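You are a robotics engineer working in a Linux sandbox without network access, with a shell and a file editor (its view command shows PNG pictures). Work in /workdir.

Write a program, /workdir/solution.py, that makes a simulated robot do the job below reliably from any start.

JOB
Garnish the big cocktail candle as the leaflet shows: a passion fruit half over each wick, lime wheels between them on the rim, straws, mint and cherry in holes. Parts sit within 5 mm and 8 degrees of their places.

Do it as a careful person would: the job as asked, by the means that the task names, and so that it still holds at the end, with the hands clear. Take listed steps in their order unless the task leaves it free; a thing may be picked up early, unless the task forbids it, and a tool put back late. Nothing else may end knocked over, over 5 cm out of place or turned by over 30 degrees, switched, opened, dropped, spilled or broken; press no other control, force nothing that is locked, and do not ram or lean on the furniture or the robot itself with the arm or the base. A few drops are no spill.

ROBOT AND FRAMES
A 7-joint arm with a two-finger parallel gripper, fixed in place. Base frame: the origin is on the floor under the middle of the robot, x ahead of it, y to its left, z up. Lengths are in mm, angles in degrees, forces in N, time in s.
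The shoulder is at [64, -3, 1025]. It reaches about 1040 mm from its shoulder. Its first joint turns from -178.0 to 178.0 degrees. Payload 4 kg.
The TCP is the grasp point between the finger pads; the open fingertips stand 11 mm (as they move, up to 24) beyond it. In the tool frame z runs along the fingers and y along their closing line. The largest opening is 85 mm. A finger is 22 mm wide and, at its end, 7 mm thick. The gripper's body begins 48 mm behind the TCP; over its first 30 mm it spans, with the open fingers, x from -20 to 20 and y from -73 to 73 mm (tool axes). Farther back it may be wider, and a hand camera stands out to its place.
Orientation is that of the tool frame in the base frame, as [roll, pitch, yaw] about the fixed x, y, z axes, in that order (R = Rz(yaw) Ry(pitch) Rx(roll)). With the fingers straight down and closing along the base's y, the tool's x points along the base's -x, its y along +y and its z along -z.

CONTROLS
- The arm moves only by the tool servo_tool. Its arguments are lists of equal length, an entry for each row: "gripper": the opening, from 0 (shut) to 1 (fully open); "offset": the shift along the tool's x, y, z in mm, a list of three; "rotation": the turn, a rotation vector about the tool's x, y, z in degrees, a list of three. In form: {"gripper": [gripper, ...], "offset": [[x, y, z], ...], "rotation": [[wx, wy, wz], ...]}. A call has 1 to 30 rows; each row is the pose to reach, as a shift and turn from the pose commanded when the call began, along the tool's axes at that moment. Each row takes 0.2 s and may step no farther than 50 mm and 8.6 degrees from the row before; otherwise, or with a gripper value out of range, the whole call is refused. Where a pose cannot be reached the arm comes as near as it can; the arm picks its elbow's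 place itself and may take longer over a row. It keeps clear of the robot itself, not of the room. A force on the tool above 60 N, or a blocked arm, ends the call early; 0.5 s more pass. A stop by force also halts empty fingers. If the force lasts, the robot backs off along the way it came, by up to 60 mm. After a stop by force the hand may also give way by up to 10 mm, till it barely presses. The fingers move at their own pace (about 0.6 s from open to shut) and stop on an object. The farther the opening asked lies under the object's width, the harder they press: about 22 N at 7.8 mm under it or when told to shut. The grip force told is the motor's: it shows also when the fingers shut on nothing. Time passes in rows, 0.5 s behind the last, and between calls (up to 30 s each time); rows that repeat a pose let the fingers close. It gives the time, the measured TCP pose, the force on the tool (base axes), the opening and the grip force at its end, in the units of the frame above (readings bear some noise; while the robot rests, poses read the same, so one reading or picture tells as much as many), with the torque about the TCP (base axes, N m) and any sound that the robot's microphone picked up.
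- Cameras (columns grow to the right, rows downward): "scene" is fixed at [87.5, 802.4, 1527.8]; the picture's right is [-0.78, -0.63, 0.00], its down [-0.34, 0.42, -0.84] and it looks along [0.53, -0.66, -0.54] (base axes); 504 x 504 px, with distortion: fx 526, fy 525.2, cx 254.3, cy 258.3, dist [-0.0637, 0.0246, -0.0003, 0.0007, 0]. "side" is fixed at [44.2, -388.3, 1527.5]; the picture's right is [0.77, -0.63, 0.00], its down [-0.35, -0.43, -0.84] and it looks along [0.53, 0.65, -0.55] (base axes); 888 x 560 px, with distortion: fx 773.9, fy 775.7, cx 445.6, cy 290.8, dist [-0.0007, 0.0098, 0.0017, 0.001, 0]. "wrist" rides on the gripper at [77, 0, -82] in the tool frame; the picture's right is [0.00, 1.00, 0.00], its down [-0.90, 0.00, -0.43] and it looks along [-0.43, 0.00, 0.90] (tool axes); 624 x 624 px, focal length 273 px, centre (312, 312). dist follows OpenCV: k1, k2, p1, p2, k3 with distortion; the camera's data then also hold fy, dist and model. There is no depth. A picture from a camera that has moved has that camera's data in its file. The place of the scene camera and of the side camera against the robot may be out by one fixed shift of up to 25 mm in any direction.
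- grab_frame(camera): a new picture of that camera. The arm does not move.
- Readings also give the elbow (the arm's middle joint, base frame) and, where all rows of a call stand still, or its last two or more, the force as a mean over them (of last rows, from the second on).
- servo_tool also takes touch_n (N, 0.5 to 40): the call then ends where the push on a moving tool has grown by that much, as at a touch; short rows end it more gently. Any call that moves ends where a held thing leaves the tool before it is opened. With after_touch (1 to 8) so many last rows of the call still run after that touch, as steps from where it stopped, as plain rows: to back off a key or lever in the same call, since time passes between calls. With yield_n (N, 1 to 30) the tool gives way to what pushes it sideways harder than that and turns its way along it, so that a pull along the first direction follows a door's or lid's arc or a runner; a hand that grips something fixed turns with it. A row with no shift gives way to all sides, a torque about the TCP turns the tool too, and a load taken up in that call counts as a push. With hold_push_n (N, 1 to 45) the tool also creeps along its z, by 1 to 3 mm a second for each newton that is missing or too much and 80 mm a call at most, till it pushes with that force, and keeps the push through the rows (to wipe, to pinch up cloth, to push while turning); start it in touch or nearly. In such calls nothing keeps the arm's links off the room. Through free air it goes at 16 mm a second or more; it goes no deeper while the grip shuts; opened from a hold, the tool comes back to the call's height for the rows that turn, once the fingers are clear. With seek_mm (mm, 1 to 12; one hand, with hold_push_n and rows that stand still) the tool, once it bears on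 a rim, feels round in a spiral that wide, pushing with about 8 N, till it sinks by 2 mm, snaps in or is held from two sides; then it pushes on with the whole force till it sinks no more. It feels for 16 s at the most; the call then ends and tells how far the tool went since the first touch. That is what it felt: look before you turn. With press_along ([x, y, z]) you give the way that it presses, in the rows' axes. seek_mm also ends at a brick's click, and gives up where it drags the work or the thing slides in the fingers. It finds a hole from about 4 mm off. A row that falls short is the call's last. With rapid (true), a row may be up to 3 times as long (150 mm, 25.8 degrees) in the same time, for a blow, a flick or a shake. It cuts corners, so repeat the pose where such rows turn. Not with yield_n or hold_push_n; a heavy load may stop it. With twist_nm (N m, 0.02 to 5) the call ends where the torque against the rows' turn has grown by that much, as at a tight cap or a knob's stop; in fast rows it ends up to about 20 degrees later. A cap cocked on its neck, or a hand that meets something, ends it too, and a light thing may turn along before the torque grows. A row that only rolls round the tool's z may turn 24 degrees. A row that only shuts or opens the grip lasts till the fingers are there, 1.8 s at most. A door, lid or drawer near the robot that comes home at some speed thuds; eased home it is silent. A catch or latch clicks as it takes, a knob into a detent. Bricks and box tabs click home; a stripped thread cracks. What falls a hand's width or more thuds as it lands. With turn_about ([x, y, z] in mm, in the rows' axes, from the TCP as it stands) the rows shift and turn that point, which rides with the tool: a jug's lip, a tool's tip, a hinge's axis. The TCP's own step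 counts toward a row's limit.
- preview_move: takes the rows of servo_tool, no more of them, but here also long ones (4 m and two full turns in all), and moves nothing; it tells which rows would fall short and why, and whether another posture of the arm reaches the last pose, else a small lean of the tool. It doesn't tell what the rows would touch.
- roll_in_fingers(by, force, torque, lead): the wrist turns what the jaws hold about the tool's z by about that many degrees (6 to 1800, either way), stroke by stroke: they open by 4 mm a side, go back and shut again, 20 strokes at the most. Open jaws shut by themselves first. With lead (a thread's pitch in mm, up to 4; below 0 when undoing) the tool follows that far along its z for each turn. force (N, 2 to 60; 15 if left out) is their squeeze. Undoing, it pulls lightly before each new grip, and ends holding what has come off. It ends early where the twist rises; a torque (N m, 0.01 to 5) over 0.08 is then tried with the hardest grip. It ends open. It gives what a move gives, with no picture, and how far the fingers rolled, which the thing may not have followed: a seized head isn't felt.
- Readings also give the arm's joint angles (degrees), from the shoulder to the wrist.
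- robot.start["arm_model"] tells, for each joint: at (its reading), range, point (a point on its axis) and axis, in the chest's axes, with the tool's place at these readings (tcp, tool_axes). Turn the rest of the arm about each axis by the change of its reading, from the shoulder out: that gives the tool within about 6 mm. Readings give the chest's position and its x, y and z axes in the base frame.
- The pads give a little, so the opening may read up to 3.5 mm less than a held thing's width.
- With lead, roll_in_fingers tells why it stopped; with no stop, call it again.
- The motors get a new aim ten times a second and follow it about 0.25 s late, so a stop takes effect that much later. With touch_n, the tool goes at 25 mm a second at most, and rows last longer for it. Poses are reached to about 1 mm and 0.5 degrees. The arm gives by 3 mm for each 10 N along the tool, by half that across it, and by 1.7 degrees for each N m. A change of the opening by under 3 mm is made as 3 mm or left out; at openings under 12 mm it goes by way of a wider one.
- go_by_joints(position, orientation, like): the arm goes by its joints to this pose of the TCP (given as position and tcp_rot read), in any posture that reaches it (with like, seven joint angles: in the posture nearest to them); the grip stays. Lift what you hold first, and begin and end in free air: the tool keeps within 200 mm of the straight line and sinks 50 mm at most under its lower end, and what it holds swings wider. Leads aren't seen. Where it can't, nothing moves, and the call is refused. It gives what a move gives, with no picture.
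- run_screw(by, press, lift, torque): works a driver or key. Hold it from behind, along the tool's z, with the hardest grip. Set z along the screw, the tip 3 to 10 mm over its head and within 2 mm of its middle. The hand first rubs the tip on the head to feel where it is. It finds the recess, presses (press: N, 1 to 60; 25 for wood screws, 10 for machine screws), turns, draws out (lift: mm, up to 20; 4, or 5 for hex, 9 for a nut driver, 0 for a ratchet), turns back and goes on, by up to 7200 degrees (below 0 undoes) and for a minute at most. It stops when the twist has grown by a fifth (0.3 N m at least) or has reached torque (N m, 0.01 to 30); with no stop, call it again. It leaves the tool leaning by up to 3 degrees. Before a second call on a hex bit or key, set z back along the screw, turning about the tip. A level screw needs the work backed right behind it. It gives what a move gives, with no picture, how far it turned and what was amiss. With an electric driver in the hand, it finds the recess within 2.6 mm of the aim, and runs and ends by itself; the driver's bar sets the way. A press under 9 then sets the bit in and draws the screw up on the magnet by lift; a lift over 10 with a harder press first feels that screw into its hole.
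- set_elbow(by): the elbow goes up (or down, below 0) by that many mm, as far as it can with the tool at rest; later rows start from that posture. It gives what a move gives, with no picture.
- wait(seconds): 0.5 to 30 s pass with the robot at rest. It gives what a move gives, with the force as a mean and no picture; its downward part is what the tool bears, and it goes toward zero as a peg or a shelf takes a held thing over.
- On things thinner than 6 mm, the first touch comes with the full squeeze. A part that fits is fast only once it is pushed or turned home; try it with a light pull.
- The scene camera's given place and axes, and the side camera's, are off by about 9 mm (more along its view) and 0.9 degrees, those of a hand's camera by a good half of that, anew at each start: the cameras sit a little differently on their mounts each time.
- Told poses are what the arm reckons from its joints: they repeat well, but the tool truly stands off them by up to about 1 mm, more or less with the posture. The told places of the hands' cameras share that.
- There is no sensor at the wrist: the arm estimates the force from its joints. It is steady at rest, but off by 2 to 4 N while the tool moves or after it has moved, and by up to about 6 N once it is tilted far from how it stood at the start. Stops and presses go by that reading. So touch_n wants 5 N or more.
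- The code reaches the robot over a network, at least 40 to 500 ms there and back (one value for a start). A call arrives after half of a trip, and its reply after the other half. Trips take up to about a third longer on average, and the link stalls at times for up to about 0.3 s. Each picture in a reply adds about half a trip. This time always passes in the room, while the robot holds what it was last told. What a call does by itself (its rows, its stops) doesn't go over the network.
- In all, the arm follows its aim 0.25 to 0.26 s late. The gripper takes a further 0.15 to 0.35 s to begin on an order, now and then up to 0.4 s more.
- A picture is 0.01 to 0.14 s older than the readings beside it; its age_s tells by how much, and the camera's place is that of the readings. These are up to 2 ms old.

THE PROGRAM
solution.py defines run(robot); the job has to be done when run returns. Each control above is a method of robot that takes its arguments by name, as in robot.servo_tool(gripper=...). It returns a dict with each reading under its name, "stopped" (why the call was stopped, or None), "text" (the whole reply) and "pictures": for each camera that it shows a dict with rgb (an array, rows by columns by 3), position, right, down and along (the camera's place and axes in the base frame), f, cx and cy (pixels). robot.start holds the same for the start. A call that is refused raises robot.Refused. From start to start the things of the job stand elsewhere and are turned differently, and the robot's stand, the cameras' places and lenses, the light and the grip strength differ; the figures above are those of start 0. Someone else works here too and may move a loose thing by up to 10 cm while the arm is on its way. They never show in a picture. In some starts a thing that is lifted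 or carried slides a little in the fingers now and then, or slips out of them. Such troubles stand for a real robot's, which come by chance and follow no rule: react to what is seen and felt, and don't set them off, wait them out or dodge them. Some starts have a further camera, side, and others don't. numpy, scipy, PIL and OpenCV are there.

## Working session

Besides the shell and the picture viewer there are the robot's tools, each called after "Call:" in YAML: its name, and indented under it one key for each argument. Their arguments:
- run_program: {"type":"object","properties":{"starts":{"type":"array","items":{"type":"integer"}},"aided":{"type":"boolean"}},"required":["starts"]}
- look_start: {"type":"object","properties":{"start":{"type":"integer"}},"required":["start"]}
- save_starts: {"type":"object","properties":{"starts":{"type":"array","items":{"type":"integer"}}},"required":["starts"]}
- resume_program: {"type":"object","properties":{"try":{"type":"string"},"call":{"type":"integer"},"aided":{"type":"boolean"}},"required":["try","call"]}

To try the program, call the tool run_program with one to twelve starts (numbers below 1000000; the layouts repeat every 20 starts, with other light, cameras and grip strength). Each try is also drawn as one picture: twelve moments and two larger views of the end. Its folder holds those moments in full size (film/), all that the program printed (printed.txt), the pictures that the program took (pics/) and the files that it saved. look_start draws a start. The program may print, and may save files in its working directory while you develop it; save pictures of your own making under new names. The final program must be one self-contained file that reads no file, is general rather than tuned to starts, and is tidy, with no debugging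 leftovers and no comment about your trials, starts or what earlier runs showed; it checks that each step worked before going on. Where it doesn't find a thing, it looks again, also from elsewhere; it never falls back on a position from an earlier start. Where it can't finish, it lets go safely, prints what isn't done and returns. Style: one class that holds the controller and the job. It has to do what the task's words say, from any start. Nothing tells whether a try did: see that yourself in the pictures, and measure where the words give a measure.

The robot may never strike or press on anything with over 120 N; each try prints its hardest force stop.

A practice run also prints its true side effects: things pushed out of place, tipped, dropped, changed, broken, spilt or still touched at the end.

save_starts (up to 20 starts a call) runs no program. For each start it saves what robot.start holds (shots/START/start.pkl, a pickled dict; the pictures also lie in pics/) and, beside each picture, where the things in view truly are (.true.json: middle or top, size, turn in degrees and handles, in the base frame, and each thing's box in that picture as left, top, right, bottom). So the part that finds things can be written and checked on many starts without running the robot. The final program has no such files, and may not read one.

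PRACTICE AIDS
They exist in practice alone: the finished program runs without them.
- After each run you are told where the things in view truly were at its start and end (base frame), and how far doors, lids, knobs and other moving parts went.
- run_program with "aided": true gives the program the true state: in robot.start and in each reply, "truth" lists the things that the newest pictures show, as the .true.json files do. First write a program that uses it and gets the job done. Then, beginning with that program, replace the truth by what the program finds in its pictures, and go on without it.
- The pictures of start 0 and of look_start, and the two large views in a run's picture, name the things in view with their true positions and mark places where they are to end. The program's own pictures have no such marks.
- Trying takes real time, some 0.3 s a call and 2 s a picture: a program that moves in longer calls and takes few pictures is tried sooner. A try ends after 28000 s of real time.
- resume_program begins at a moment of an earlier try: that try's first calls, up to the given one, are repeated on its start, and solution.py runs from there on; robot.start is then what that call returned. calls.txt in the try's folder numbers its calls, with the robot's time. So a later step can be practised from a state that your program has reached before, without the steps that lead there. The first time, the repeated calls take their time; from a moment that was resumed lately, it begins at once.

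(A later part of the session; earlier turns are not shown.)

Call:
run_program:
  starts: [73,215,318,74,75,76,77,78,79,80]
  aided: true

```text
start 73: the program ran to its end; ended at 735 s after 425 calls; force stops 0; side effects: none; picture: runs/025_start73/film.png
truly, at the start (base frame, mm): big cocktail candle middle [555.0, 14.0, 956.0], turned 180.0 degrees; passion fruit half middle [527.0, 298.0, 919.0], turned -94.0 degrees; passion fruit half middle [592.0, 293.0, 919.0], turned -94.0 degrees; passion fruit half middle [658.0, 288.0, 919.0], turned -94.0 degrees; lime wheel middle [528.0, 207.0, 937.0], turned -94.0 degrees; lime wheel middle [586.0, 203.0, 937.0], turned -94.0 degrees; lime wheel middle [644.0, 199.0, 937.0], turned -94.0 degrees; striped wax straw middle [623.0, -180.0, 961.0], turned -95.0 degrees; striped wax straw middle [617.0, -260.0, 961.0], turned -95.0 degrees; cherry pick middle [535.0, -254.0, 946.0], turned -95.0 degrees; mint sprig middle [542.0, -174.0, 955.0], turned -95.0 degrees; pick board middle [580.0, -216.0, 915.0], turned -95.0 degrees
truly, at the end (base frame, mm): big cocktail candle middle [555.0, 14.0, 956.0], turned 180.0 degrees; passion fruit half middle [525.0, 31.0, 989.0], turned -123.0 degrees; passion fruit half middle [554.0, -23.0, 989.0], turned -5.0 degrees; passion fruit half middle [587.0, 32.0, 989.0], turned -2.0 degrees; lime wheel middle [554.0, 91.0, 1005.0], turned -89.0 degrees; lime wheel middle [621.0, -26.0, 1005.0], turned 152.0 degrees; lime wheel middle [488.0, -26.0, 1005.0], turned 32.0 degrees; striped wax straw middle [589.0, -7.0, 1005.0], turned 43.0 degrees; striped wax straw middle [520.0, -5.0, 1005.0], turned 25.0 degrees; cherry pick middle [555.0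, 53.0, 990.0], turned -135.0 degrees; mint sprig middle [556.0, 12.0, 999.0], turned -90.0 degrees; pick board middle [580.0, -216.0, 915.0], turned -95.0 degrees; fruit board middle [589.0, 248.0, 917.0], turned -94.0 degrees; garnish leaflet middle [810.0, 215.0, 1033.0], turned -90.0 degrees; steel pouring jug middle [909.0, -66.0, 978.0], turned 38.0 degrees
truly, parts that move: kitchen scale tare button slides from 0 (shut) to 2 (open) mm: -0 at the start, -0 to -0 on the way, -0 at the end
The candle is garnished.
time 734.7 calls 425 pictures 92

start 215: the program ran to its end; ended at 632 s after 447 calls; force stops 0; side effects: none; picture: runs/025_start215/film.png
truly, at the start (base frame, mm): big cocktail candle middle [530.0, -52.0, 956.0], turned -69.0 degrees; passion fruit half middle [464.0, 244.0, 919.0], turned -90.0 degrees; passion fruit half middle [530.0, 244.0, 919.0], turned -90.0 degrees; passion fruit half middle [596.0, 244.0, 919.0], turned -90.0 degrees; lime wheel middle [473.0, 154.0, 937.0], turned -90.0 degrees; lime wheel middle [531.0, 154.0, 937.0], turned -90.0 degrees; lime wheel middle [589.0, 154.0, 937.0], turned -90.0 degrees; striped wax straw middle [574.0, -209.0, 961.0], turned -90.0 degrees; striped wax straw middle [575.0, -289.0, 961.0], turned -90.0 degrees; cherry pick middle [493.0, -291.0, 946.0], turned -90.0 degrees; mint sprig middle [492.0, -211.0, 955.0], turned -90.0 degrees; pick board middle [534.0, -250.0, 915.0], turned -90.0 degrees
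truly, at the end (base frame, mm): big cocktail candle middle [530.0, -52.0, 956.0], turned -69.0 degrees; passion fruit half middle [564.0, -39.0, 989.0], turned 161.0 degrees; passion fruit half middle [524.0, -88.0, 989.0], turned 47.0 degrees; passion fruit half middle [503.0, -30.0, 989.0], turned -179.0 degrees; lime wheel middle [543.0, 24.0, 1005.0], turned -101.0 degrees; lime wheel middle [591.0, -101.0, 1005.0], turned 138.0 degrees; lime wheel middle [458.0, -80.0, 1005.0], turned 21.0 degrees; striped wax straw middle [536.0, -13.0, 1005.0], turned -79.0 degrees; striped wax straw middle [562.0, -78.0, 1005.0], turned 53.0 degrees; cherry pick middle [493.0, -67.0, 990.0], turned -10.0 degrees; mint sprig middle [534.0, -50.0, 998.0], turned 20.0 degrees; pick board middle [534.0, -250.0, 915.0], turned -90.0 degrees; garnish leaflet middle [760.0, 165.0, 1033.0], turned -90.0 degrees; fruit board middle [530.0, 199.0, 917.0], turned -90.0 degrees; steel pouring jug middle [859.0, -116.0, 978.0], turned 38.0 degrees; waxy teaspoon middle [771.0, -275.0, 907.0], turned -1.0 degrees
truly, parts that move: kitchen scale tare button slides from 0 (shut) to 2 (open) mm: -0 at the start, -0 to -0 on the way, -0 at the end
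The candle is garnished.
time 631.8 calls 447 pictures 100

start 318: the program ran to its end; ended at 625 s after 450 calls; force stops 0; side effects: none; picture: runs/025_start318/film.png
truly, at the start (base frame, mm): big cocktail candle middle [475.0, -31.0, 956.0], turned -95.0 degrees; passion fruit half middle [414.0, 275.0, 919.0], turned -90.0 degrees; passion fruit half middle [480.0, 275.0, 919.0], turned -90.0 degrees; passion fruit half middle [546.0, 275.0, 919.0], turned -90.0 degrees; lime wheel middle [422.0, 185.0, 937.0], turned -90.0 degrees; lime wheel middle [480.0, 185.0, 937.0], turned -90.0 degrees; lime wheel middle [538.0, 185.0, 937.0], turned -90.0 degrees; striped wax straw middle [534.0, -182.0, 961.0], turned -88.0 degrees; striped wax straw middle [536.0, -262.0, 961.0], turned -88.0 degrees; cherry pick middle [455.0, -266.0, 946.0], turned -88.0 degrees; mint sprig middle [452.0, -185.0, 955.0], turned -88.0 degrees; pick board middle [495.0, -223.0, 915.0], turned -88.0 degrees
truly, at the end (base frame, mm): big cocktail candle middle [475.0, -31.0, 956.0], turned -95.0 degrees; passion fruit half middle [454.0, -60.0, 989.0], turned -57.0 degrees; passion fruit half middle [511.0, -34.0, 989.0], turned -139.0 degrees; passion fruit half middle [460.0, 2.0, 989.0], turned -176.0 degrees; lime wheel middle [520.0, 32.0, 1005.0], turned 56.0 degrees; lime wheel middle [398.0, -23.0, 1005.0], turned -5.0 degrees; lime wheel middle [508.0, -101.0, 1005.0], turned -64.0 degrees; striped wax straw middle [498.0, 2.0, 1005.0], turned -80.0 degrees; striped wax straw middle [492.0, -67.0, 1005.0], turned -148.0 degrees; cherry pick middle [436.0, -28.0, 990.0], turned -23.0 degrees; mint sprig middle [479.0, -31.0, 998.0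], turned -5.0 degrees; pick board middle [495.0, -223.0, 915.0], turned -88.0 degrees; fruit board middle [480.0, 230.0, 917.0], turned -90.0 degrees; garnish leaflet middle [710.0, 215.0, 1033.0], turned -90.0 degrees; steel pouring jug middle [809.0, -66.0, 978.0], turned 38.0 degrees; waxy teaspoon middle [721.0, -225.0, 907.0], turned -1.0 degrees
truly, parts that move: kitchen scale tare button slides from 0 (shut) to 2 (open) mm: -0 at the start, -0 to -0 on the way, -0 at the end
The candle is garnished.
time 624.6 calls 450 pictures 98

start 74: the program ran to its end; ended at 644 s after 426 calls; force stops 0; side effects: none; picture: runs/025_start74/film.png
truly, at the start (base frame, mm): big cocktail candle middle [568.0, 77.0, 956.0], turned -93.0 degrees; passion fruit half middle [514.0, 375.0, 919.0], turned -90.0 degrees; passion fruit half middle [580.0, 375.0, 919.0], turned -90.0 degrees; passion fruit half middle [665.0, 394.0, 919.0], turned -68.0 degrees; lime wheel middle [522.0, 285.0, 937.0], turned -90.0 degrees; lime wheel middle [580.0, 285.0, 937.0], turned -90.0 degrees; lime wheel middle [638.0, 285.0, 937.0], turned -90.0 degrees; striped wax straw middle [637.0, -101.0, 961.0], turned -95.0 degrees; striped wax straw middle [630.0, -180.0, 961.0], turned -95.0 degrees; cherry pick middle [549.0, -174.0, 946.0], turned -95.0 degrees; mint sprig middle [556.0, -94.0, 955.0], turned -95.0 degrees; pick board middle [594.0, -137.0, 915.0], turned -95.0 degrees
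truly, at the end (base frame, mm): big cocktail candle middle [568.0, 77.0, 956.0], turned -93.0 degrees; passion fruit half middle [552.0, 109.0, 989.0], turned 179.0 degrees; passion fruit half middle [604.0, 75.0, 989.0], turned 138.0 degrees; passion fruit half middle [549.0, 48.0, 989.0], turned -14.0 degrees; lime wheel middle [611.0, 141.0, 1005.0], turned 55.0 degrees; lime wheel middle [602.0, 8.0, 1005.0], turned -65.0 degrees; lime wheel middle [490.0, 80.0, 1005.0], turned -3.0 degrees; striped wax straw middle [590.0, 110.0, 1005.0], turned -78.0 degrees; striped wax straw middle [586.0, 41.0, 1005.0], turned 55.0 degrees; cherry pick middle [528.0, 79.0, 990.0], turned -148.0 degrees; mint sprig middle [565.0, 79.0, 998.0], turned 118.0 degrees; pick board middle [594.0, -137.0, 915.0], turned -95.0 degrees; fruit board middle [580.0, 330.0, 917.0], turned -90.0 degrees; garnish leaflet middle [810.0, 315.0, 1033.0], turned -90.0 degrees; steel pouring jug middle [909.0, 34.0, 978.0], turned 38.0 degrees; waxy teaspoon middle [821.0, -125.0, 907.0], turned -1.0 degrees
truly, parts that move: kitchen scale tare button slides from 0 (shut) to 2 (open) mm: -0 at the start, -0 to -0 on the way, -0 at the end
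The candle is garnished.
time 643.5 calls 426 pictures 92

start 75: the program ran to its end; ended at 672 s after 445 calls; force stops 0; side effects: none; picture: runs/025_start75/film.png
truly, at the start (base frame, mm): big cocktail candle middle [530.0, -52.0, 956.0], turned -69.0 degrees; passion fruit half middle [464.0, 244.0, 919.0], turned -90.0 degrees; passion fruit half middle [530.0, 244.0, 919.0], turned -90.0 degrees; passion fruit half middle [596.0, 244.0, 919.0], turned -90.0 degrees; lime wheel middle [473.0, 154.0, 937.0], turned -90.0 degrees; lime wheel middle [531.0, 154.0, 937.0], turned -90.0 degrees; lime wheel middle [589.0, 154.0, 937.0], turned -90.0 degrees; striped wax straw middle [574.0, -209.0, 961.0], turned -90.0 degrees; striped wax straw middle [575.0, -289.0, 961.0], turned -90.0 degrees; cherry pick middle [493.0, -291.0, 946.0], turned -90.0 degrees; mint sprig middle [492.0, -211.0, 955.0], turned -90.0 degrees; pick board middle [534.0, -250.0, 915.0], turned -90.0 degrees
truly, at the end (base frame, mm): big cocktail candle middle [531.0, -52.0, 956.0], turned -69.0 degrees; passion fruit half middle [565.0, -40.0, 989.0], turned -139.0 degrees; passion fruit half middle [525.0, -88.0, 989.0], turned -68.0 degrees; passion fruit half middle [503.0, -29.0, 989.0], turned 133.0 degrees; lime wheel middle [544.0, 24.0, 1005.0], turned 80.0 degrees; lime wheel middle [458.0, -80.0, 1005.0], turned -160.0 degrees; lime wheel middle [592.0, -100.0, 1005.0], turned -37.0 degrees; striped wax straw middle [561.0, -78.0, 1005.0], turned 25.0 degrees; striped wax straw middle [537.0, -13.0, 1005.0], turned -49.0 degrees; cherry pick middle [493.0, -66.0, 990.0], turned -10.0 degrees; mint sprig middle [532.0, -51.0, 999.0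], turned 20.0 degrees; pick board middle [534.0, -250.0, 915.0], turned -90.0 degrees; garnish leaflet middle [760.0, 165.0, 1033.0], turned -90.0 degrees; fruit board middle [530.0, 199.0, 917.0], turned -90.0 degrees; steel pouring jug middle [859.0, -116.0, 978.0], turned 38.0 degrees; waxy teaspoon middle [771.0, -275.0, 907.0], turned -1.0 degrees
truly, parts that move: kitchen scale tare button slides from 0 (shut) to 2 (open) mm: -0 at the start, -0 to -0 on the way, -0 at the end
The candle is garnished.
time 671.9 calls 445 pictures 95

start 76: the program ran to its end; ended at 612 s after 427 calls; force stops 0; side effects: none; picture: runs/025_start76/film.png
truly, at the start (base frame, mm): big cocktail candle middle [428.0, 2.0, 956.0], turned 38.0 degrees; passion fruit half middle [359.0, 293.0, 919.0], turned -88.0 degrees; passion fruit half middle [425.0, 295.0, 919.0], turned -88.0 degrees; passion fruit half middle [491.0, 297.0, 919.0], turned -88.0 degrees; lime wheel middle [369.0, 203.0, 937.0], turned -88.0 degrees; lime wheel middle [427.0, 205.0, 937.0], turned -88.0 degrees; lime wheel middle [485.0, 206.0, 937.0], turned -88.0 degrees; striped wax straw middle [479.0, -193.0, 961.0], turned -88.0 degrees; striped wax straw middle [482.0, -273.0, 961.0], turned -88.0 degrees; cherry pick middle [400.0, -277.0, 946.0], turned -88.0 degrees; mint sprig middle [397.0, -197.0, 955.0], turned -88.0 degrees; pick board middle [440.0, -234.0, 915.0], turned -88.0 degrees
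truly, at the end (base frame, mm): big cocktail candle middle [428.0, 2.0, 956.0], turned 38.0 degrees; passion fruit half middle [415.0, -32.0, 989.0], turned -18.0 degrees; passion fruit half middle [463.0, 6.0, 989.0], turned -79.0 degrees; passion fruit half middle [405.0, 29.0, 989.0], turned 179.0 degrees; lime wheel middle [352.0, -12.0, 1005.0], turned 11.0 degrees; lime wheel middle [456.0, 73.0, 1005.0], turned -112.0 degrees; lime wheel middle [477.0, -59.0, 1005.0], turned -49.0 degrees; striped wax straw middle [388.0, -5.0, 1005.0], turned -57.0 degrees; striped wax straw middle [442.0, 39.0, 1005.0], turned -141.0 degrees; cherry pick middle [452.0, -30.0, 990.0], turned -10.0 degrees; mint sprig middle [430.0, 1.0, 998.0], turned 7.0 degrees; pick board middle [440.0, -234.0, 915.0], turned -88.0 degrees; garnish leaflet middle [660.0, 215.0, 1033.0], turned -90.0 degrees; fruit board middle [426.0, 250.0, 917.0], turned -88.0 degrees; steel pouring jug middle [759.0, -66.0, 978.0], turned 38.0 degrees
truly, parts that move: kitchen scale tare button slides from 0 (shut) to 2 (open) mm: -0 at the start, -0 to -0 on the way, -0 at the end
The candle is garnished.
time 611.8 calls 427 pictures 92

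start 77: the program ran to its end; ended at 634 s after 431 calls; force stops 0; side effects: none; picture: runs/025_start77/film.png
truly, at the start (base frame, mm): big cocktail candle middle [497.0, 72.0, 956.0], turned -104.0 degrees; passion fruit half middle [398.0, 377.0, 919.0], turned -26.0 degrees; passion fruit half middle [480.0, 375.0, 919.0], turned -90.0 degrees; passion fruit half middle [546.0, 375.0, 919.0], turned -90.0 degrees; lime wheel middle [422.0, 285.0, 937.0], turned -90.0 degrees; lime wheel middle [480.0, 285.0, 937.0], turned -90.0 degrees; lime wheel middle [538.0, 285.0, 937.0], turned -90.0 degrees; striped wax straw middle [520.0, -93.0, 961.0], turned -88.0 degrees; striped wax straw middle [522.0, -173.0, 961.0], turned -88.0 degrees; cherry pick middle [441.0, -176.0, 946.0], turned -88.0 degrees; mint sprig middle [438.0, -96.0, 955.0], turned -89.0 degrees; fruit board middle [480.0, 330.0, 917.0], turned -90.0 degrees; pick board middle [481.0, -134.0, 915.0], turned -88.0 degrees; garnish leaflet middle [710.0, 315.0, 1033.0], turned -90.0 degrees
truly, at the end (base frame, mm): big cocktail candle middle [497.0, 72.0, 956.0], turned -104.0 degrees; passion fruit half middle [488.0, 106.0, 989.0], turned -130.0 degrees; passion fruit half middle [473.0, 46.0, 989.0], turned -47.0 degrees; passion fruit half middle [532.0, 64.0, 989.0], turned -177.0 degrees; lime wheel middle [551.0, 127.0, 1005.0], turned 45.0 degrees; lime wheel middle [519.0, -3.0, 1005.0], turned 107.0 degrees; lime wheel middle [422.0, 91.0, 1005.0], turned -16.0 degrees; striped wax straw middle [525.0, 101.0, 1005.0], turned -70.0 degrees; striped wax straw middle [509.0, 34.0, 1005.0], turned -138.0 degrees; cherry pick middle [459.0, 82.0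, 990.0], turned -11.0 degrees; mint sprig middle [501.0, 72.0, 998.0], turned -13.0 degrees; pick board middle [481.0, -134.0, 915.0], turned -88.0 degrees; garnish leaflet middle [710.0, 315.0, 1033.0], turned -90.0 degrees; fruit board middle [480.0, 330.0, 917.0], turned -90.0 degrees; steel pouring jug middle [809.0, 34.0, 978.0], turned 38.0 degrees; waxy teaspoon middle [721.0, -125.0, 907.0], turned -1.0 degrees
truly, parts that move: kitchen scale tare button slides from 0 (shut) to 2 (open) mm: -0 at the start, -0 to -0 on the way, -0 at the end
The candle is garnished.
time 634.4 calls 431 pictures 93

start 78: the program ran to its end; ended at 590 s after 428 calls; force stops 0; side effects: none; picture: runs/025_start78/film.png
truly, at the start (base frame, mm): big cocktail candle middle [475.0, -31.0, 956.0], turned -95.0 degrees; passion fruit half middle [414.0, 275.0, 919.0], turned -90.0 degrees; passion fruit half middle [480.0, 275.0, 919.0], turned -90.0 degrees; passion fruit half middle [546.0, 275.0, 919.0], turned -90.0 degrees; lime wheel middle [422.0, 185.0, 937.0], turned -90.0 degrees; lime wheel middle [480.0, 185.0, 937.0], turned -90.0 degrees; lime wheel middle [538.0, 185.0, 937.0], turned -90.0 degrees; striped wax straw middle [534.0, -182.0, 961.0], turned -88.0 degrees; striped wax straw middle [536.0, -262.0, 961.0], turned -88.0 degrees; cherry pick middle [455.0, -266.0, 946.0], turned -88.0 degrees; mint sprig middle [452.0, -185.0, 955.0], turned -88.0 degrees; fruit board middle [480.0, 230.0, 917.0], turned -90.0 degrees; pick board middle [495.0, -223.0, 915.0], turned -88.0 degrees; garnish leaflet middle [710.0, 215.0, 1033.0], turned -90.0 degrees
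truly, at the end (base frame, mm): big cocktail candle middle [475.0, -31.0, 956.0], turned -95.0 degrees; passion fruit half middle [454.0, -60.0, 989.0], turned -36.0 degrees; passion fruit half middle [460.0, 2.0, 989.0], turned 165.0 degrees; passion fruit half middle [511.0, -34.0, 989.0], turned 134.0 degrees; lime wheel middle [520.0, 32.0, 1005.0], turned 53.0 degrees; lime wheel middle [398.0, -24.0, 1005.0], turned -6.0 degrees; lime wheel middle [506.0, -101.0, 1005.0], turned -67.0 degrees; striped wax straw middle [499.0, 2.0, 1005.0], turned -51.0 degrees; striped wax straw middle [491.0, -68.0, 1005.0], turned 33.0 degrees; cherry pick middle [436.0, -27.0, 990.0], turned -143.0 degrees; mint sprig middle [474.0, -27.0, 998.0], turned 115.0 degrees; pick board middle [495.0, -223.0, 915.0], turned -88.0 degrees; fruit board middle [480.0, 230.0, 917.0], turned -90.0 degrees; garnish leaflet middle [710.0, 215.0, 1033.0], turned -90.0 degrees; steel pouring jug middle [809.0, -66.0, 978.0], turned 38.0 degrees; waxy teaspoon middle [721.0, -225.0, 907.0], turned -1.0 degrees
truly, parts that move: kitchen scale tare button slides from 0 (shut) to 2 (open) mm: -0 at the start, -0 to -0 on the way, -0 at the end
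The candle is garnished.
time 589.7 calls 428 pictures 92

start 79: the program ran to its end; ended at 750 s after 423 calls; force stops 0; side effects: none; picture: runs/025_start79/film.png
truly, at the start (base frame, mm): big cocktail candle middle [584.0, -49.0, 956.0], turned 168.0 degrees; passion fruit half middle [520.0, 245.0, 919.0], turned -94.0 degrees; passion fruit half middle [586.0, 240.0, 919.0], turned -94.0 degrees; passion fruit half middle [651.0, 236.0, 919.0], turned -94.0 degrees; lime wheel middle [521.0, 155.0, 937.0], turned -94.0 degrees; lime wheel middle [579.0, 151.0, 937.0], turned -94.0 degrees; lime wheel middle [637.0, 146.0, 937.0], turned -94.0 degrees; striped wax straw middle [602.0, -225.0, 961.0], turned -89.0 degrees; striped wax straw middle [604.0, -305.0, 961.0], turned -89.0 degrees; cherry pick middle [522.0, -307.0, 946.0], turned -89.0 degrees; mint sprig middle [521.0, -227.0, 955.0], turned -89.0 degrees; fruit board middle [582.0, 196.0, 917.0], turned -94.0 degrees
truly, at the end (base frame, mm): big cocktail candle middle [584.0, -49.0, 956.0], turned 168.0 degrees; passion fruit half middle [577.0, -85.0, 989.0], turned -16.0 degrees; passion fruit half middle [557.0, -25.0, 989.0], turned -136.0 degrees; passion fruit half middle [618.0, -39.0, 989.0], turned -176.0 degrees; lime wheel middle [510.0, -74.0, 1005.0], turned 18.0 degrees; lime wheel middle [601.0, 26.0, 1005.0], turned 77.0 degrees; lime wheel middle [642.0, -101.0, 1005.0], turned -41.0 degrees; striped wax straw middle [613.0, -76.0, 1005.0], turned 24.0 degrees; striped wax straw middle [546.0, -62.0, 1005.0], turned 9.0 degrees; cherry pick middle [592.0, -12.0, 990.0], turned 140.0 degrees; mint sprig middle [583.0, -54.0, 998.0],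 turned -102.0 degrees; pick board middle [563.0, -265.0, 915.0], turned -89.0 degrees; garnish leaflet middle [810.0, 165.0, 1033.0], turned -90.0 degrees; fruit board middle [582.0, 196.0, 917.0], turned -94.0 degrees; steel pouring jug middle [909.0, -116.0, 978.0], turned 38.0 degrees; waxy teaspoon middle [821.0, -275.0, 907.0], turned -1.0 degrees
truly, parts that move: kitchen scale tare button slides from 0 (shut) to 2 (open) mm: -0 at the start, -0 to -0 on the way, -0 at the end
The candle is garnished.
time 749.9 calls 423 pictures 92

start 80: the program ran to its end; ended at 620 s after 451 calls; force stops 0; side effects: none; picture: runs/025_start80/film.png
truly, at the start (base frame, mm): big cocktail candle middle [511.0, 178.0, 956.0], turned -96.0 degrees; passion fruit half middle [464.0, 427.0, 919.0], turned -85.0 degrees; passion fruit half middle [529.0, 432.0, 919.0], turned -85.0 degrees; passion fruit half middle [595.0, 437.0, 919.0], turned -85.0 degrees; lime wheel middle [479.0, 338.0, 937.0], turned -85.0 degrees; lime wheel middle [537.0, 342.0, 937.0], turned -85.0 degrees; lime wheel middle [594.0, 347.0, 937.0], turned -85.0 degrees; striped wax straw middle [585.0, -34.0, 961.0], turned -90.0 degrees; striped wax straw middle [584.0, -114.0, 961.0], turned -90.0 degrees; cherry pick middle [503.0, -115.0, 946.0], turned -90.0 degrees; mint sprig middle [503.0, -34.0, 955.0], turned -91.0 degrees; pick board middle [545.0, -73.0, 915.0], turned -90.0 degrees
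truly, at the end (base frame, mm): big cocktail candle middle [511.0, 178.0, 956.0], turned -96.0 degrees; passion fruit half middle [491.0, 149.0, 989.0], turned -53.0 degrees; passion fruit half middle [546.0, 174.0, 989.0], turned -133.0 degrees; passion fruit half middle [497.0, 211.0, 989.0], turned 179.0 degrees; lime wheel middle [558.0, 240.0, 1005.0], turned -125.0 degrees; lime wheel middle [434.0, 186.0, 1005.0], turned -6.0 degrees; lime wheel middle [543.0, 107.0, 1005.0], turned -64.0 degrees; striped wax straw middle [534.0, 210.0, 1005.0], turned -70.0 degrees; striped wax straw middle [527.0, 141.0, 1005.0], turned 31.0 degrees; cherry pick middle [472.0, 182.0, 990.0], turned -96.0 degrees; mint sprig middle [515.0, 176.0, 998.0], turned -7.0 degrees; fruit board middle [533.0, 387.0, 917.0], turned -85.0 degrees; garnish leaflet middle [760.0, 365.0, 1033.0], turned -90.0 degrees; pick board middle [545.0, -73.0, 915.0], turned -90.0 degrees; steel pouring jug middle [859.0, 84.0, 978.0], turned 38.0 degrees
truly, parts that move: kitchen scale tare button slides from 0 (shut) to 2 (open) mm: -0 at the start, -0 to -0 on the way, -0 at the end
The candle is garnished.
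time 619.7 calls 451 pictures 97
```

```bash
cd /workdir/dev; cat st2.py; echo; for s in 215 318 75 77 80 73; do echo "== $s"; grep -v "^  shut\|^  take\|^cal" ../runs/025_start$s/log.txt | awk '/^examine/{name=$5" "$6; n=0; buf=$0; next} /held|stop|track|MOVED|SHORT/{buf=buf"\n"$0; if ($1=="held") n++; next} /sits/{ if (n>4 || (n>3 && name ~ /passion/)) print buf; n=0; buf=""; if ($3=="False") print $0; next} {print}' | cut -c1-170; done
```

```text
import sys,re,glob,numpy as np
for f in sorted(sum((glob.glob('/workdir/runs/%s*/log.txt'%a) for a in sys.argv[1:]),[])):
    T=open(f).read()
    if 'DROP' in T: continue
    for blk in T.split('\nexamine ')[1:]:
        kind=re.match(r'v\d+ c\d+ t=\d+ (\w+)',blk).group(1)
        H=re.findall(r'held v\d+ (\S+) err \[(.*?)\] tilt (\S+) .* z (\S+) yaw \S+ lean (\S+)',blk)
        if len(H)>=8:
            print(f.split('/')[-2],kind,'lean',H[-1][4],' | '.join('z%s e%s t%s s%s'%(h[3],','.join(h[1].split()),h[2],h[0]) for i,h in enumerate(H) if i==len(H)-1 or (float(H[i+1][3])>float(h[3])+20)))

== 215
survey v12 2.7s pa 0.92 [531 244] | pa 0.89 [464 244] | pa 0.89 [597 244] | li 0.85 [589 153] | li 0.83 [531 153] | li 0.81 [473 153] | mi 0.57 [ 494 -209] | ch 0.72 [ 49
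survey v19 2.7s pa 0.93 [513 218] | pa 0.92 [465 243] | pa 0.90 [597 243] | li 0.89 [590 153] | li 0.86 [531 153] | li 0.81 [473 153] | mi 0.59 [ 494 -209] | ch 0.78 [ 49
examine v74 c315 t=440 cherry pick 0.97 err [-0.2 -0.5 -0.7] tilt 2.7/3 yaw 105 tilt 3
  held v76 0.77 err [ 0.6  0.4 -0.8] tilt 1.0/1 moved [-0.1 -0.  -1.1] [ 0.8  0.2 -0. ] z 83.7 yaw 185 lean 1 gap 20.0
  track v76 True [-2.3 -0.3]
  held v77 0.67 err [-0.4  0.1  0. ] tilt 1.7/1 moved [-0.2 -0.  -0.1] [-0.8 -1.1 -0. ] z 15.9 yaw 185 lean 1 gap 20.0
  held v78 0.73 err [-0.9  0.5 -0.9] tilt 0.2/1 moved [-0.1 -0.1 -0.1] [ 0.1 -0.1  0. ] z 16.8 yaw 185 lean 1 gap 20.0
  held v79 0.65 err [-0.5  0.9 -0.3] tilt 0.2/1 moved [-0.1 -0.   0.2] [-0.1 -0.1 -0. ] z 6.2 yaw 185 lean 1 gap 20.0
  held v80 0.71 err [-0.7  0.5  0.2] tilt 0.6/1 moved [-0.1  0.2  0.3] [-0.3  0.1 -0. ] z -28.3 yaw 185 lean 1 gap 20.3
The candle is garnished.
time 631.8 calls 447 pictures 100
== 318
survey v12 3.1s pa 0.92 [415 276] | pa 0.91 [482 276] | pa 0.90 [548 276] | li 0.92 [482 186] | li 0.88 [540 186] | li 0.81 [424 186] | mi 0.80 [ 456 -183] | ch 0.89 [ 45
examine v67 c301 t=415 cherry pick 0.96 err [ 1.2 -0.6 -0.2] tilt 3.2/3 yaw 90 tilt 3
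  held v69 0.77 err [ 1.5  0.6 -1. ] tilt 0.6/1 moved [-0.2 -0.3 -0.8] [-0.7  0.3 -0. ] z 83.5 yaw 195 lean 0 gap 19.9
  held v70 0.75 err [-0.3 -0.6 -0.6] tilt 2.2/1 moved [-0.2  0.   0.1] [ 0.  -2.3  0. ] z 16.1 yaw 195 lean 1 gap 19.9
  held v71 0.74 err [-0.2 -0.1 -0.3] tilt 0.3/1 moved [-0.2  0.1  0.2] [ 0.1 -0.2  0. ] z 15.8 yaw 195 lean 2 gap 20.3
  held v72 0.70 err [-0.2  0.5 -0.1] tilt 0.4/2 moved [-0.1 -0.1  0.3] [-0.2 -0.3 -0. ] z 5.5 yaw 195 lean 3 gap 19.9
   stop[334] t=460 stopped in row 8: the force on the tool changed by as much as was asked; the commanded pose now lies on the row's line, as far along as the tool got [ 
  held v73 0.72 err [-1.   0.1  0.2] tilt 0.8/1 moved [-0.1  0.   0.1] [-0.5 -0.4 -0. ] z 0.3 yaw 195 lean 2 gap 20.3
  held v74 0.78 err [-0.  -0.1  0.5] tilt 3.1/2 moved [-0.4  0.1  0.7] [ 0.6  3.1 -0. ] z 83.0 yaw 155 lean 3 gap 20.3
  held v75 0.75 err [-0.9 -0.3  0.3] tilt 1.2/2 moved [-0.4 -0.1  0.3] [-0.7 -0.5  0. ] z 16.2 yaw 154 lean 1 gap 19.9
  held v76 0.74 err [-0.8 -0.3  1.1] tilt 0.1/1 moved [-0.3 -0.1  0.2] [ 0.1 -0.1  0. ] z 16.4 yaw 155 lean 1 gap 19.9
  held v77 0.71 err [-1.2 -1.6  1.6] tilt 0.3/1 moved [-0.4 -0.3  0.4] [ 0.3 -0.2  0. ] z 5.8 yaw 155 lean 1 gap 19.9
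  held v78 0.71 err [-0.7 -0.8  2.2] tilt 0.2/2 moved [-0.3 -0.1  0.3] [ 0.   0.2 -0. ] z -29.7 yaw 155 lean 1 gap 19.9
The candle is garnished.
time 624.6 calls 450 pictures 98
== 75
survey v12 3.0s pa 0.83 [532 243] | pa 0.82 [466 244] | pa 0.80 [599 243] | li 0.84 [533 152] | li 0.84 [591 152] | li 0.77 [475 152] | mi 0.75 [ 494 -211] | ch 0.90 [ 49
examine v28 c101 t=158 passion fruit half 0.82 err [1.9 0.3 1.1] tilt 1.9/0 yaw 284 tilt 2
  held v30 0.87 err [ 0.2 -0.4 -0.6] tilt 0.9/2 moved [ 0.1 -0.3  1.2] [0.7 0.3 0.8] z 54.8 yaw 146 lean 0 gap 42.4
  track v30 True [-0.5 -0.7]
  held v31 0.87 err [ 0.5 -1.2 -0.1] tilt 0.3/0 moved [ 0. -0. -0.] [ 0.  -0.  -0.2] z 50.3 yaw 146 lean 1 gap 42.4
  held v32 0.87 err [ 0.3 -1.1  0.7] tilt 0.4/1 moved [ 0.  0. -0.] [-0.  -0.   0.2] z 40.6 yaw 146 lean 0 gap 42.4
  held v33 0.86 err [ 0.4 -0.6  0.1] tilt 1.1/1 moved [ 0.2 -0.  -0.2] [ 0.3  0.9 -0.2] z 0.1 yaw 146 lean 0 gap 42.4
examine v60 c266 t=397 mint sprig 0.88 err [ 0.7  2.5 -1.4] tilt 2.6/3 yaw 30 tilt 3
  held v62 0.81 err [ 0.5  1.5 -0.9] tilt 1.2/1 moved [ 0.3  0.5 -1.5] [ 0.8 -0.6 -0.5] z 66.1 yaw 141 lean 0 gap 34.0
  track v62 True [ 0.1 -1. ]
  held v63 0.74 err [-2.4  1.6 -1. ] tilt 3.7/1 moved [-0.2 -0.1 -0.2] [-0.3 -3.8 -0.4] z 16.3 yaw 140 lean 1 gap 34.0
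  held v64 0.74 err [-0.   1.6 -1.4] tilt 3.9/4 moved [ 0.5 -0.1 -0.2] [-0.1  4.  -0.8] z 15.7 yaw 140 lean 4 gap 34.0
  held v65 0.72 err [-0.7  2.1 -1.9] tilt 1.5/1 moved [-0.   0.  -0.1] [ 0.2 -1.4  0.6] z 16.1 yaw 138 lean 1 gap 34.0
  held v66 0.70 err [-0.7  2.5 -1.6] tilt 0.4/2 moved [-0.   0.   0.1] [-0.1 -0.4 -0.2] z 5.8 yaw 139 lean 2 gap 34.0
   stop[310] t=460 stopped in row 7: the force on the tool changed by as much as was asked; the commanded pose now lies on the row's line, as far along as the tool got [ 
  held v67 0.74 err [ 1.4  1.  -1.9] tilt 1.3/1 moved [ 0.4 -0.2 -0.4] [ 0.5  1.2 -0.6] z -26.8 yaw 139 lean 2 gap 34.0
The candle is garnished.
time 671.9 calls 445 pictures 95
== 77
survey v12 2.6s pa 0.86 [476 375] | pa 0.86 [542 375] | pa 0.86 [394 377] | li 0.75 [535 286] | li 0.72 [477 286] | li 0.71 [419 286] | mi 0.56 [438 -93] | ch 0.85 [ 439 
examine v67 c301 t=440 cherry pick 0.94 err [-1.4  0.3 -1.8] tilt 0.8/3 yaw 75 tilt 1
  held v69 0.91 err [-0.7  0.4  1.5] tilt 0.8/3 moved [-0.  -0.1  0.1] [0.9 0.  0. ] z 82.2 yaw 151 lean 0 gap 20.4
  held v70 0.75 err [-1.   0.9  2. ] tilt 1.2/2 moved [-0.1  0.  -0.1] [-0.1 -1.3 -0. ] z 16.7 yaw 151 lean 1 gap 20.4
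  held v71 0.74 err [-1.3  0.1  2.3] tilt 0.3/1 moved [-0.1 -0.   0.1] [ 0.1 -0.1  0. ] z 16.3 yaw 151 lean 2 gap 20.4
  held v72 0.74 err [-0.8  0.4  2. ] tilt 0.3/1 moved [-0.1 -0.   0. ] [-0.  -0.1 -0. ] z 6.6 yaw 151 lean 1 gap 20.4
  held v73 0.72 err [-1.6  0.8  2.3] tilt 0.4/1 moved [-0.1  0.1  0.1] [-0. -0. -0.] z -28.7 yaw 152 lean 2 gap 20.4
The candle is garnished.
time 634.4 calls 431 pictures 93
== 80
survey v12 2.9s pa 0.91 [463 426] | pa 0.87 [529 431] | pa 0.85 [596 436] | li 0.82 [537 341] | li 0.80 [595 345] | li 0.80 [479 336] | mi 0.79 [505 -34] | ch 0.91 [ 504 
examine v28 c100 t=144 passion fruit half 0.83 err [ 0.4 -0.4  0.4] tilt 1.5/0 yaw 210 tilt 7
  held v30 0.86 err [-0.1 -0.4  0.5] tilt 2.0/2 moved [-0.2 -1.1  1.2] [2.1 0.5 0.7] z 54.0 yaw 114 lean 8 gap 41.6
  held v31 0.83 err [-0.5 -0.2  0.5] tilt 0.5/1 moved [ 0.   0.1 -0. ] [ 0.6  0.3 -0.7] z 49.9 yaw 114 lean 8 gap 41.6
  held v32 0.79 err [-0.5 -0.5 -0.1] tilt 0.6/1 moved [-0.1  0.   0.2] [-0.1 -0.8 -0.3] z 39.5 yaw 114 lean 8 gap 41.6
  held v33 0.86 err [ 0.7 -0.1  0.1] tilt 2.0/1 moved [ 0.4 -0.1 -0.4] [-0.6  1.9 -0.3] z 0.4 yaw 114 lean 8 gap 41.6
examine v44 c182 t=252 lime wheel 0.91 err [ 0.4 -0.4  0.9] tilt 0.4/0 yaw 275 tilt 8
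  held v46 0.87 err [-1.  -1.  -0.4] tilt 0.4/0 moved [-0.2 -0.5  0.7] [-0.9 -0.   1.2] z 88.2 yaw 294 lean 8 gap 7.2
  held v47 0.80 err [-0.9 -1.  -0.4] tilt 0.6/1 moved [-0.1 -0.1 -0.1] [0.4 0.1 0.3] z 65.2 yaw 295 lean 8 gap 7.2
  held v48 0.86 err [-1.  -1.   0.7] tilt 0.8/0 moved [-0.2 -0.1  1.2] [ 0.5 -0.4  0.4] z 54.2 yaw 295 lean 8 gap 7.2
   stop[213] t=292 stopped in row 4: the force on the tool changed by as much as was asked; the commanded pose now lies on the row's line, as far along as the tool got [ 
  held v49 0.84 err [-0.7 -1.4  0.6] tilt 0.2/1 moved [ 0.1 -0.1 -0.9] [0.1 0.2 0.2] z 40.2 yaw 295 lean 8 gap 7.2
  held v50 0.86 err [ 0.2 -1.2  0.5] tilt 0.5/1 moved [0.2 0.  0.1] [-0.1  0.2 -0.1] z 89.5 yaw 295 lean 8 gap 7.2
  held v51 0.83 err [-0.5 -1.4  0.6] tilt 0.2/0 moved [-0.4 -0.   0.6] [ 0.1 -0.1  0.1] z 64.3 yaw 295 lean 8 gap 7.2
  held v52 0.87 err [-1.2 -1.8  1.6] tilt 0.5/1 moved [-0.3  0.   0.7] [ 0.  -0.2 -0. ] z 55.2 yaw 295 lean 8 gap 7.2
  held v53 0.89 err [-0.7 -1.6  0.9] tilt 0.2/1 moved [ 0.3 -0.  -1.2] [0.  0.2 0.2] z 27.9 yaw 295 lean 8 gap 7.2
The candle is garnished.
time 619.7 calls 451 pictures 97
== 73
survey v12 3.1s pa 0.91 [527 298] | pa 0.88 [592 293] | pa 0.84 [658 288] | li 0.88 [528 207] | li 0.84 [644 199] | li 0.81 [586 203] | mi 0.67 [ 543 -171] | ch 0.71 [ 53
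The candle is garnished.
time 734.7 calls 425 pictures 92
```

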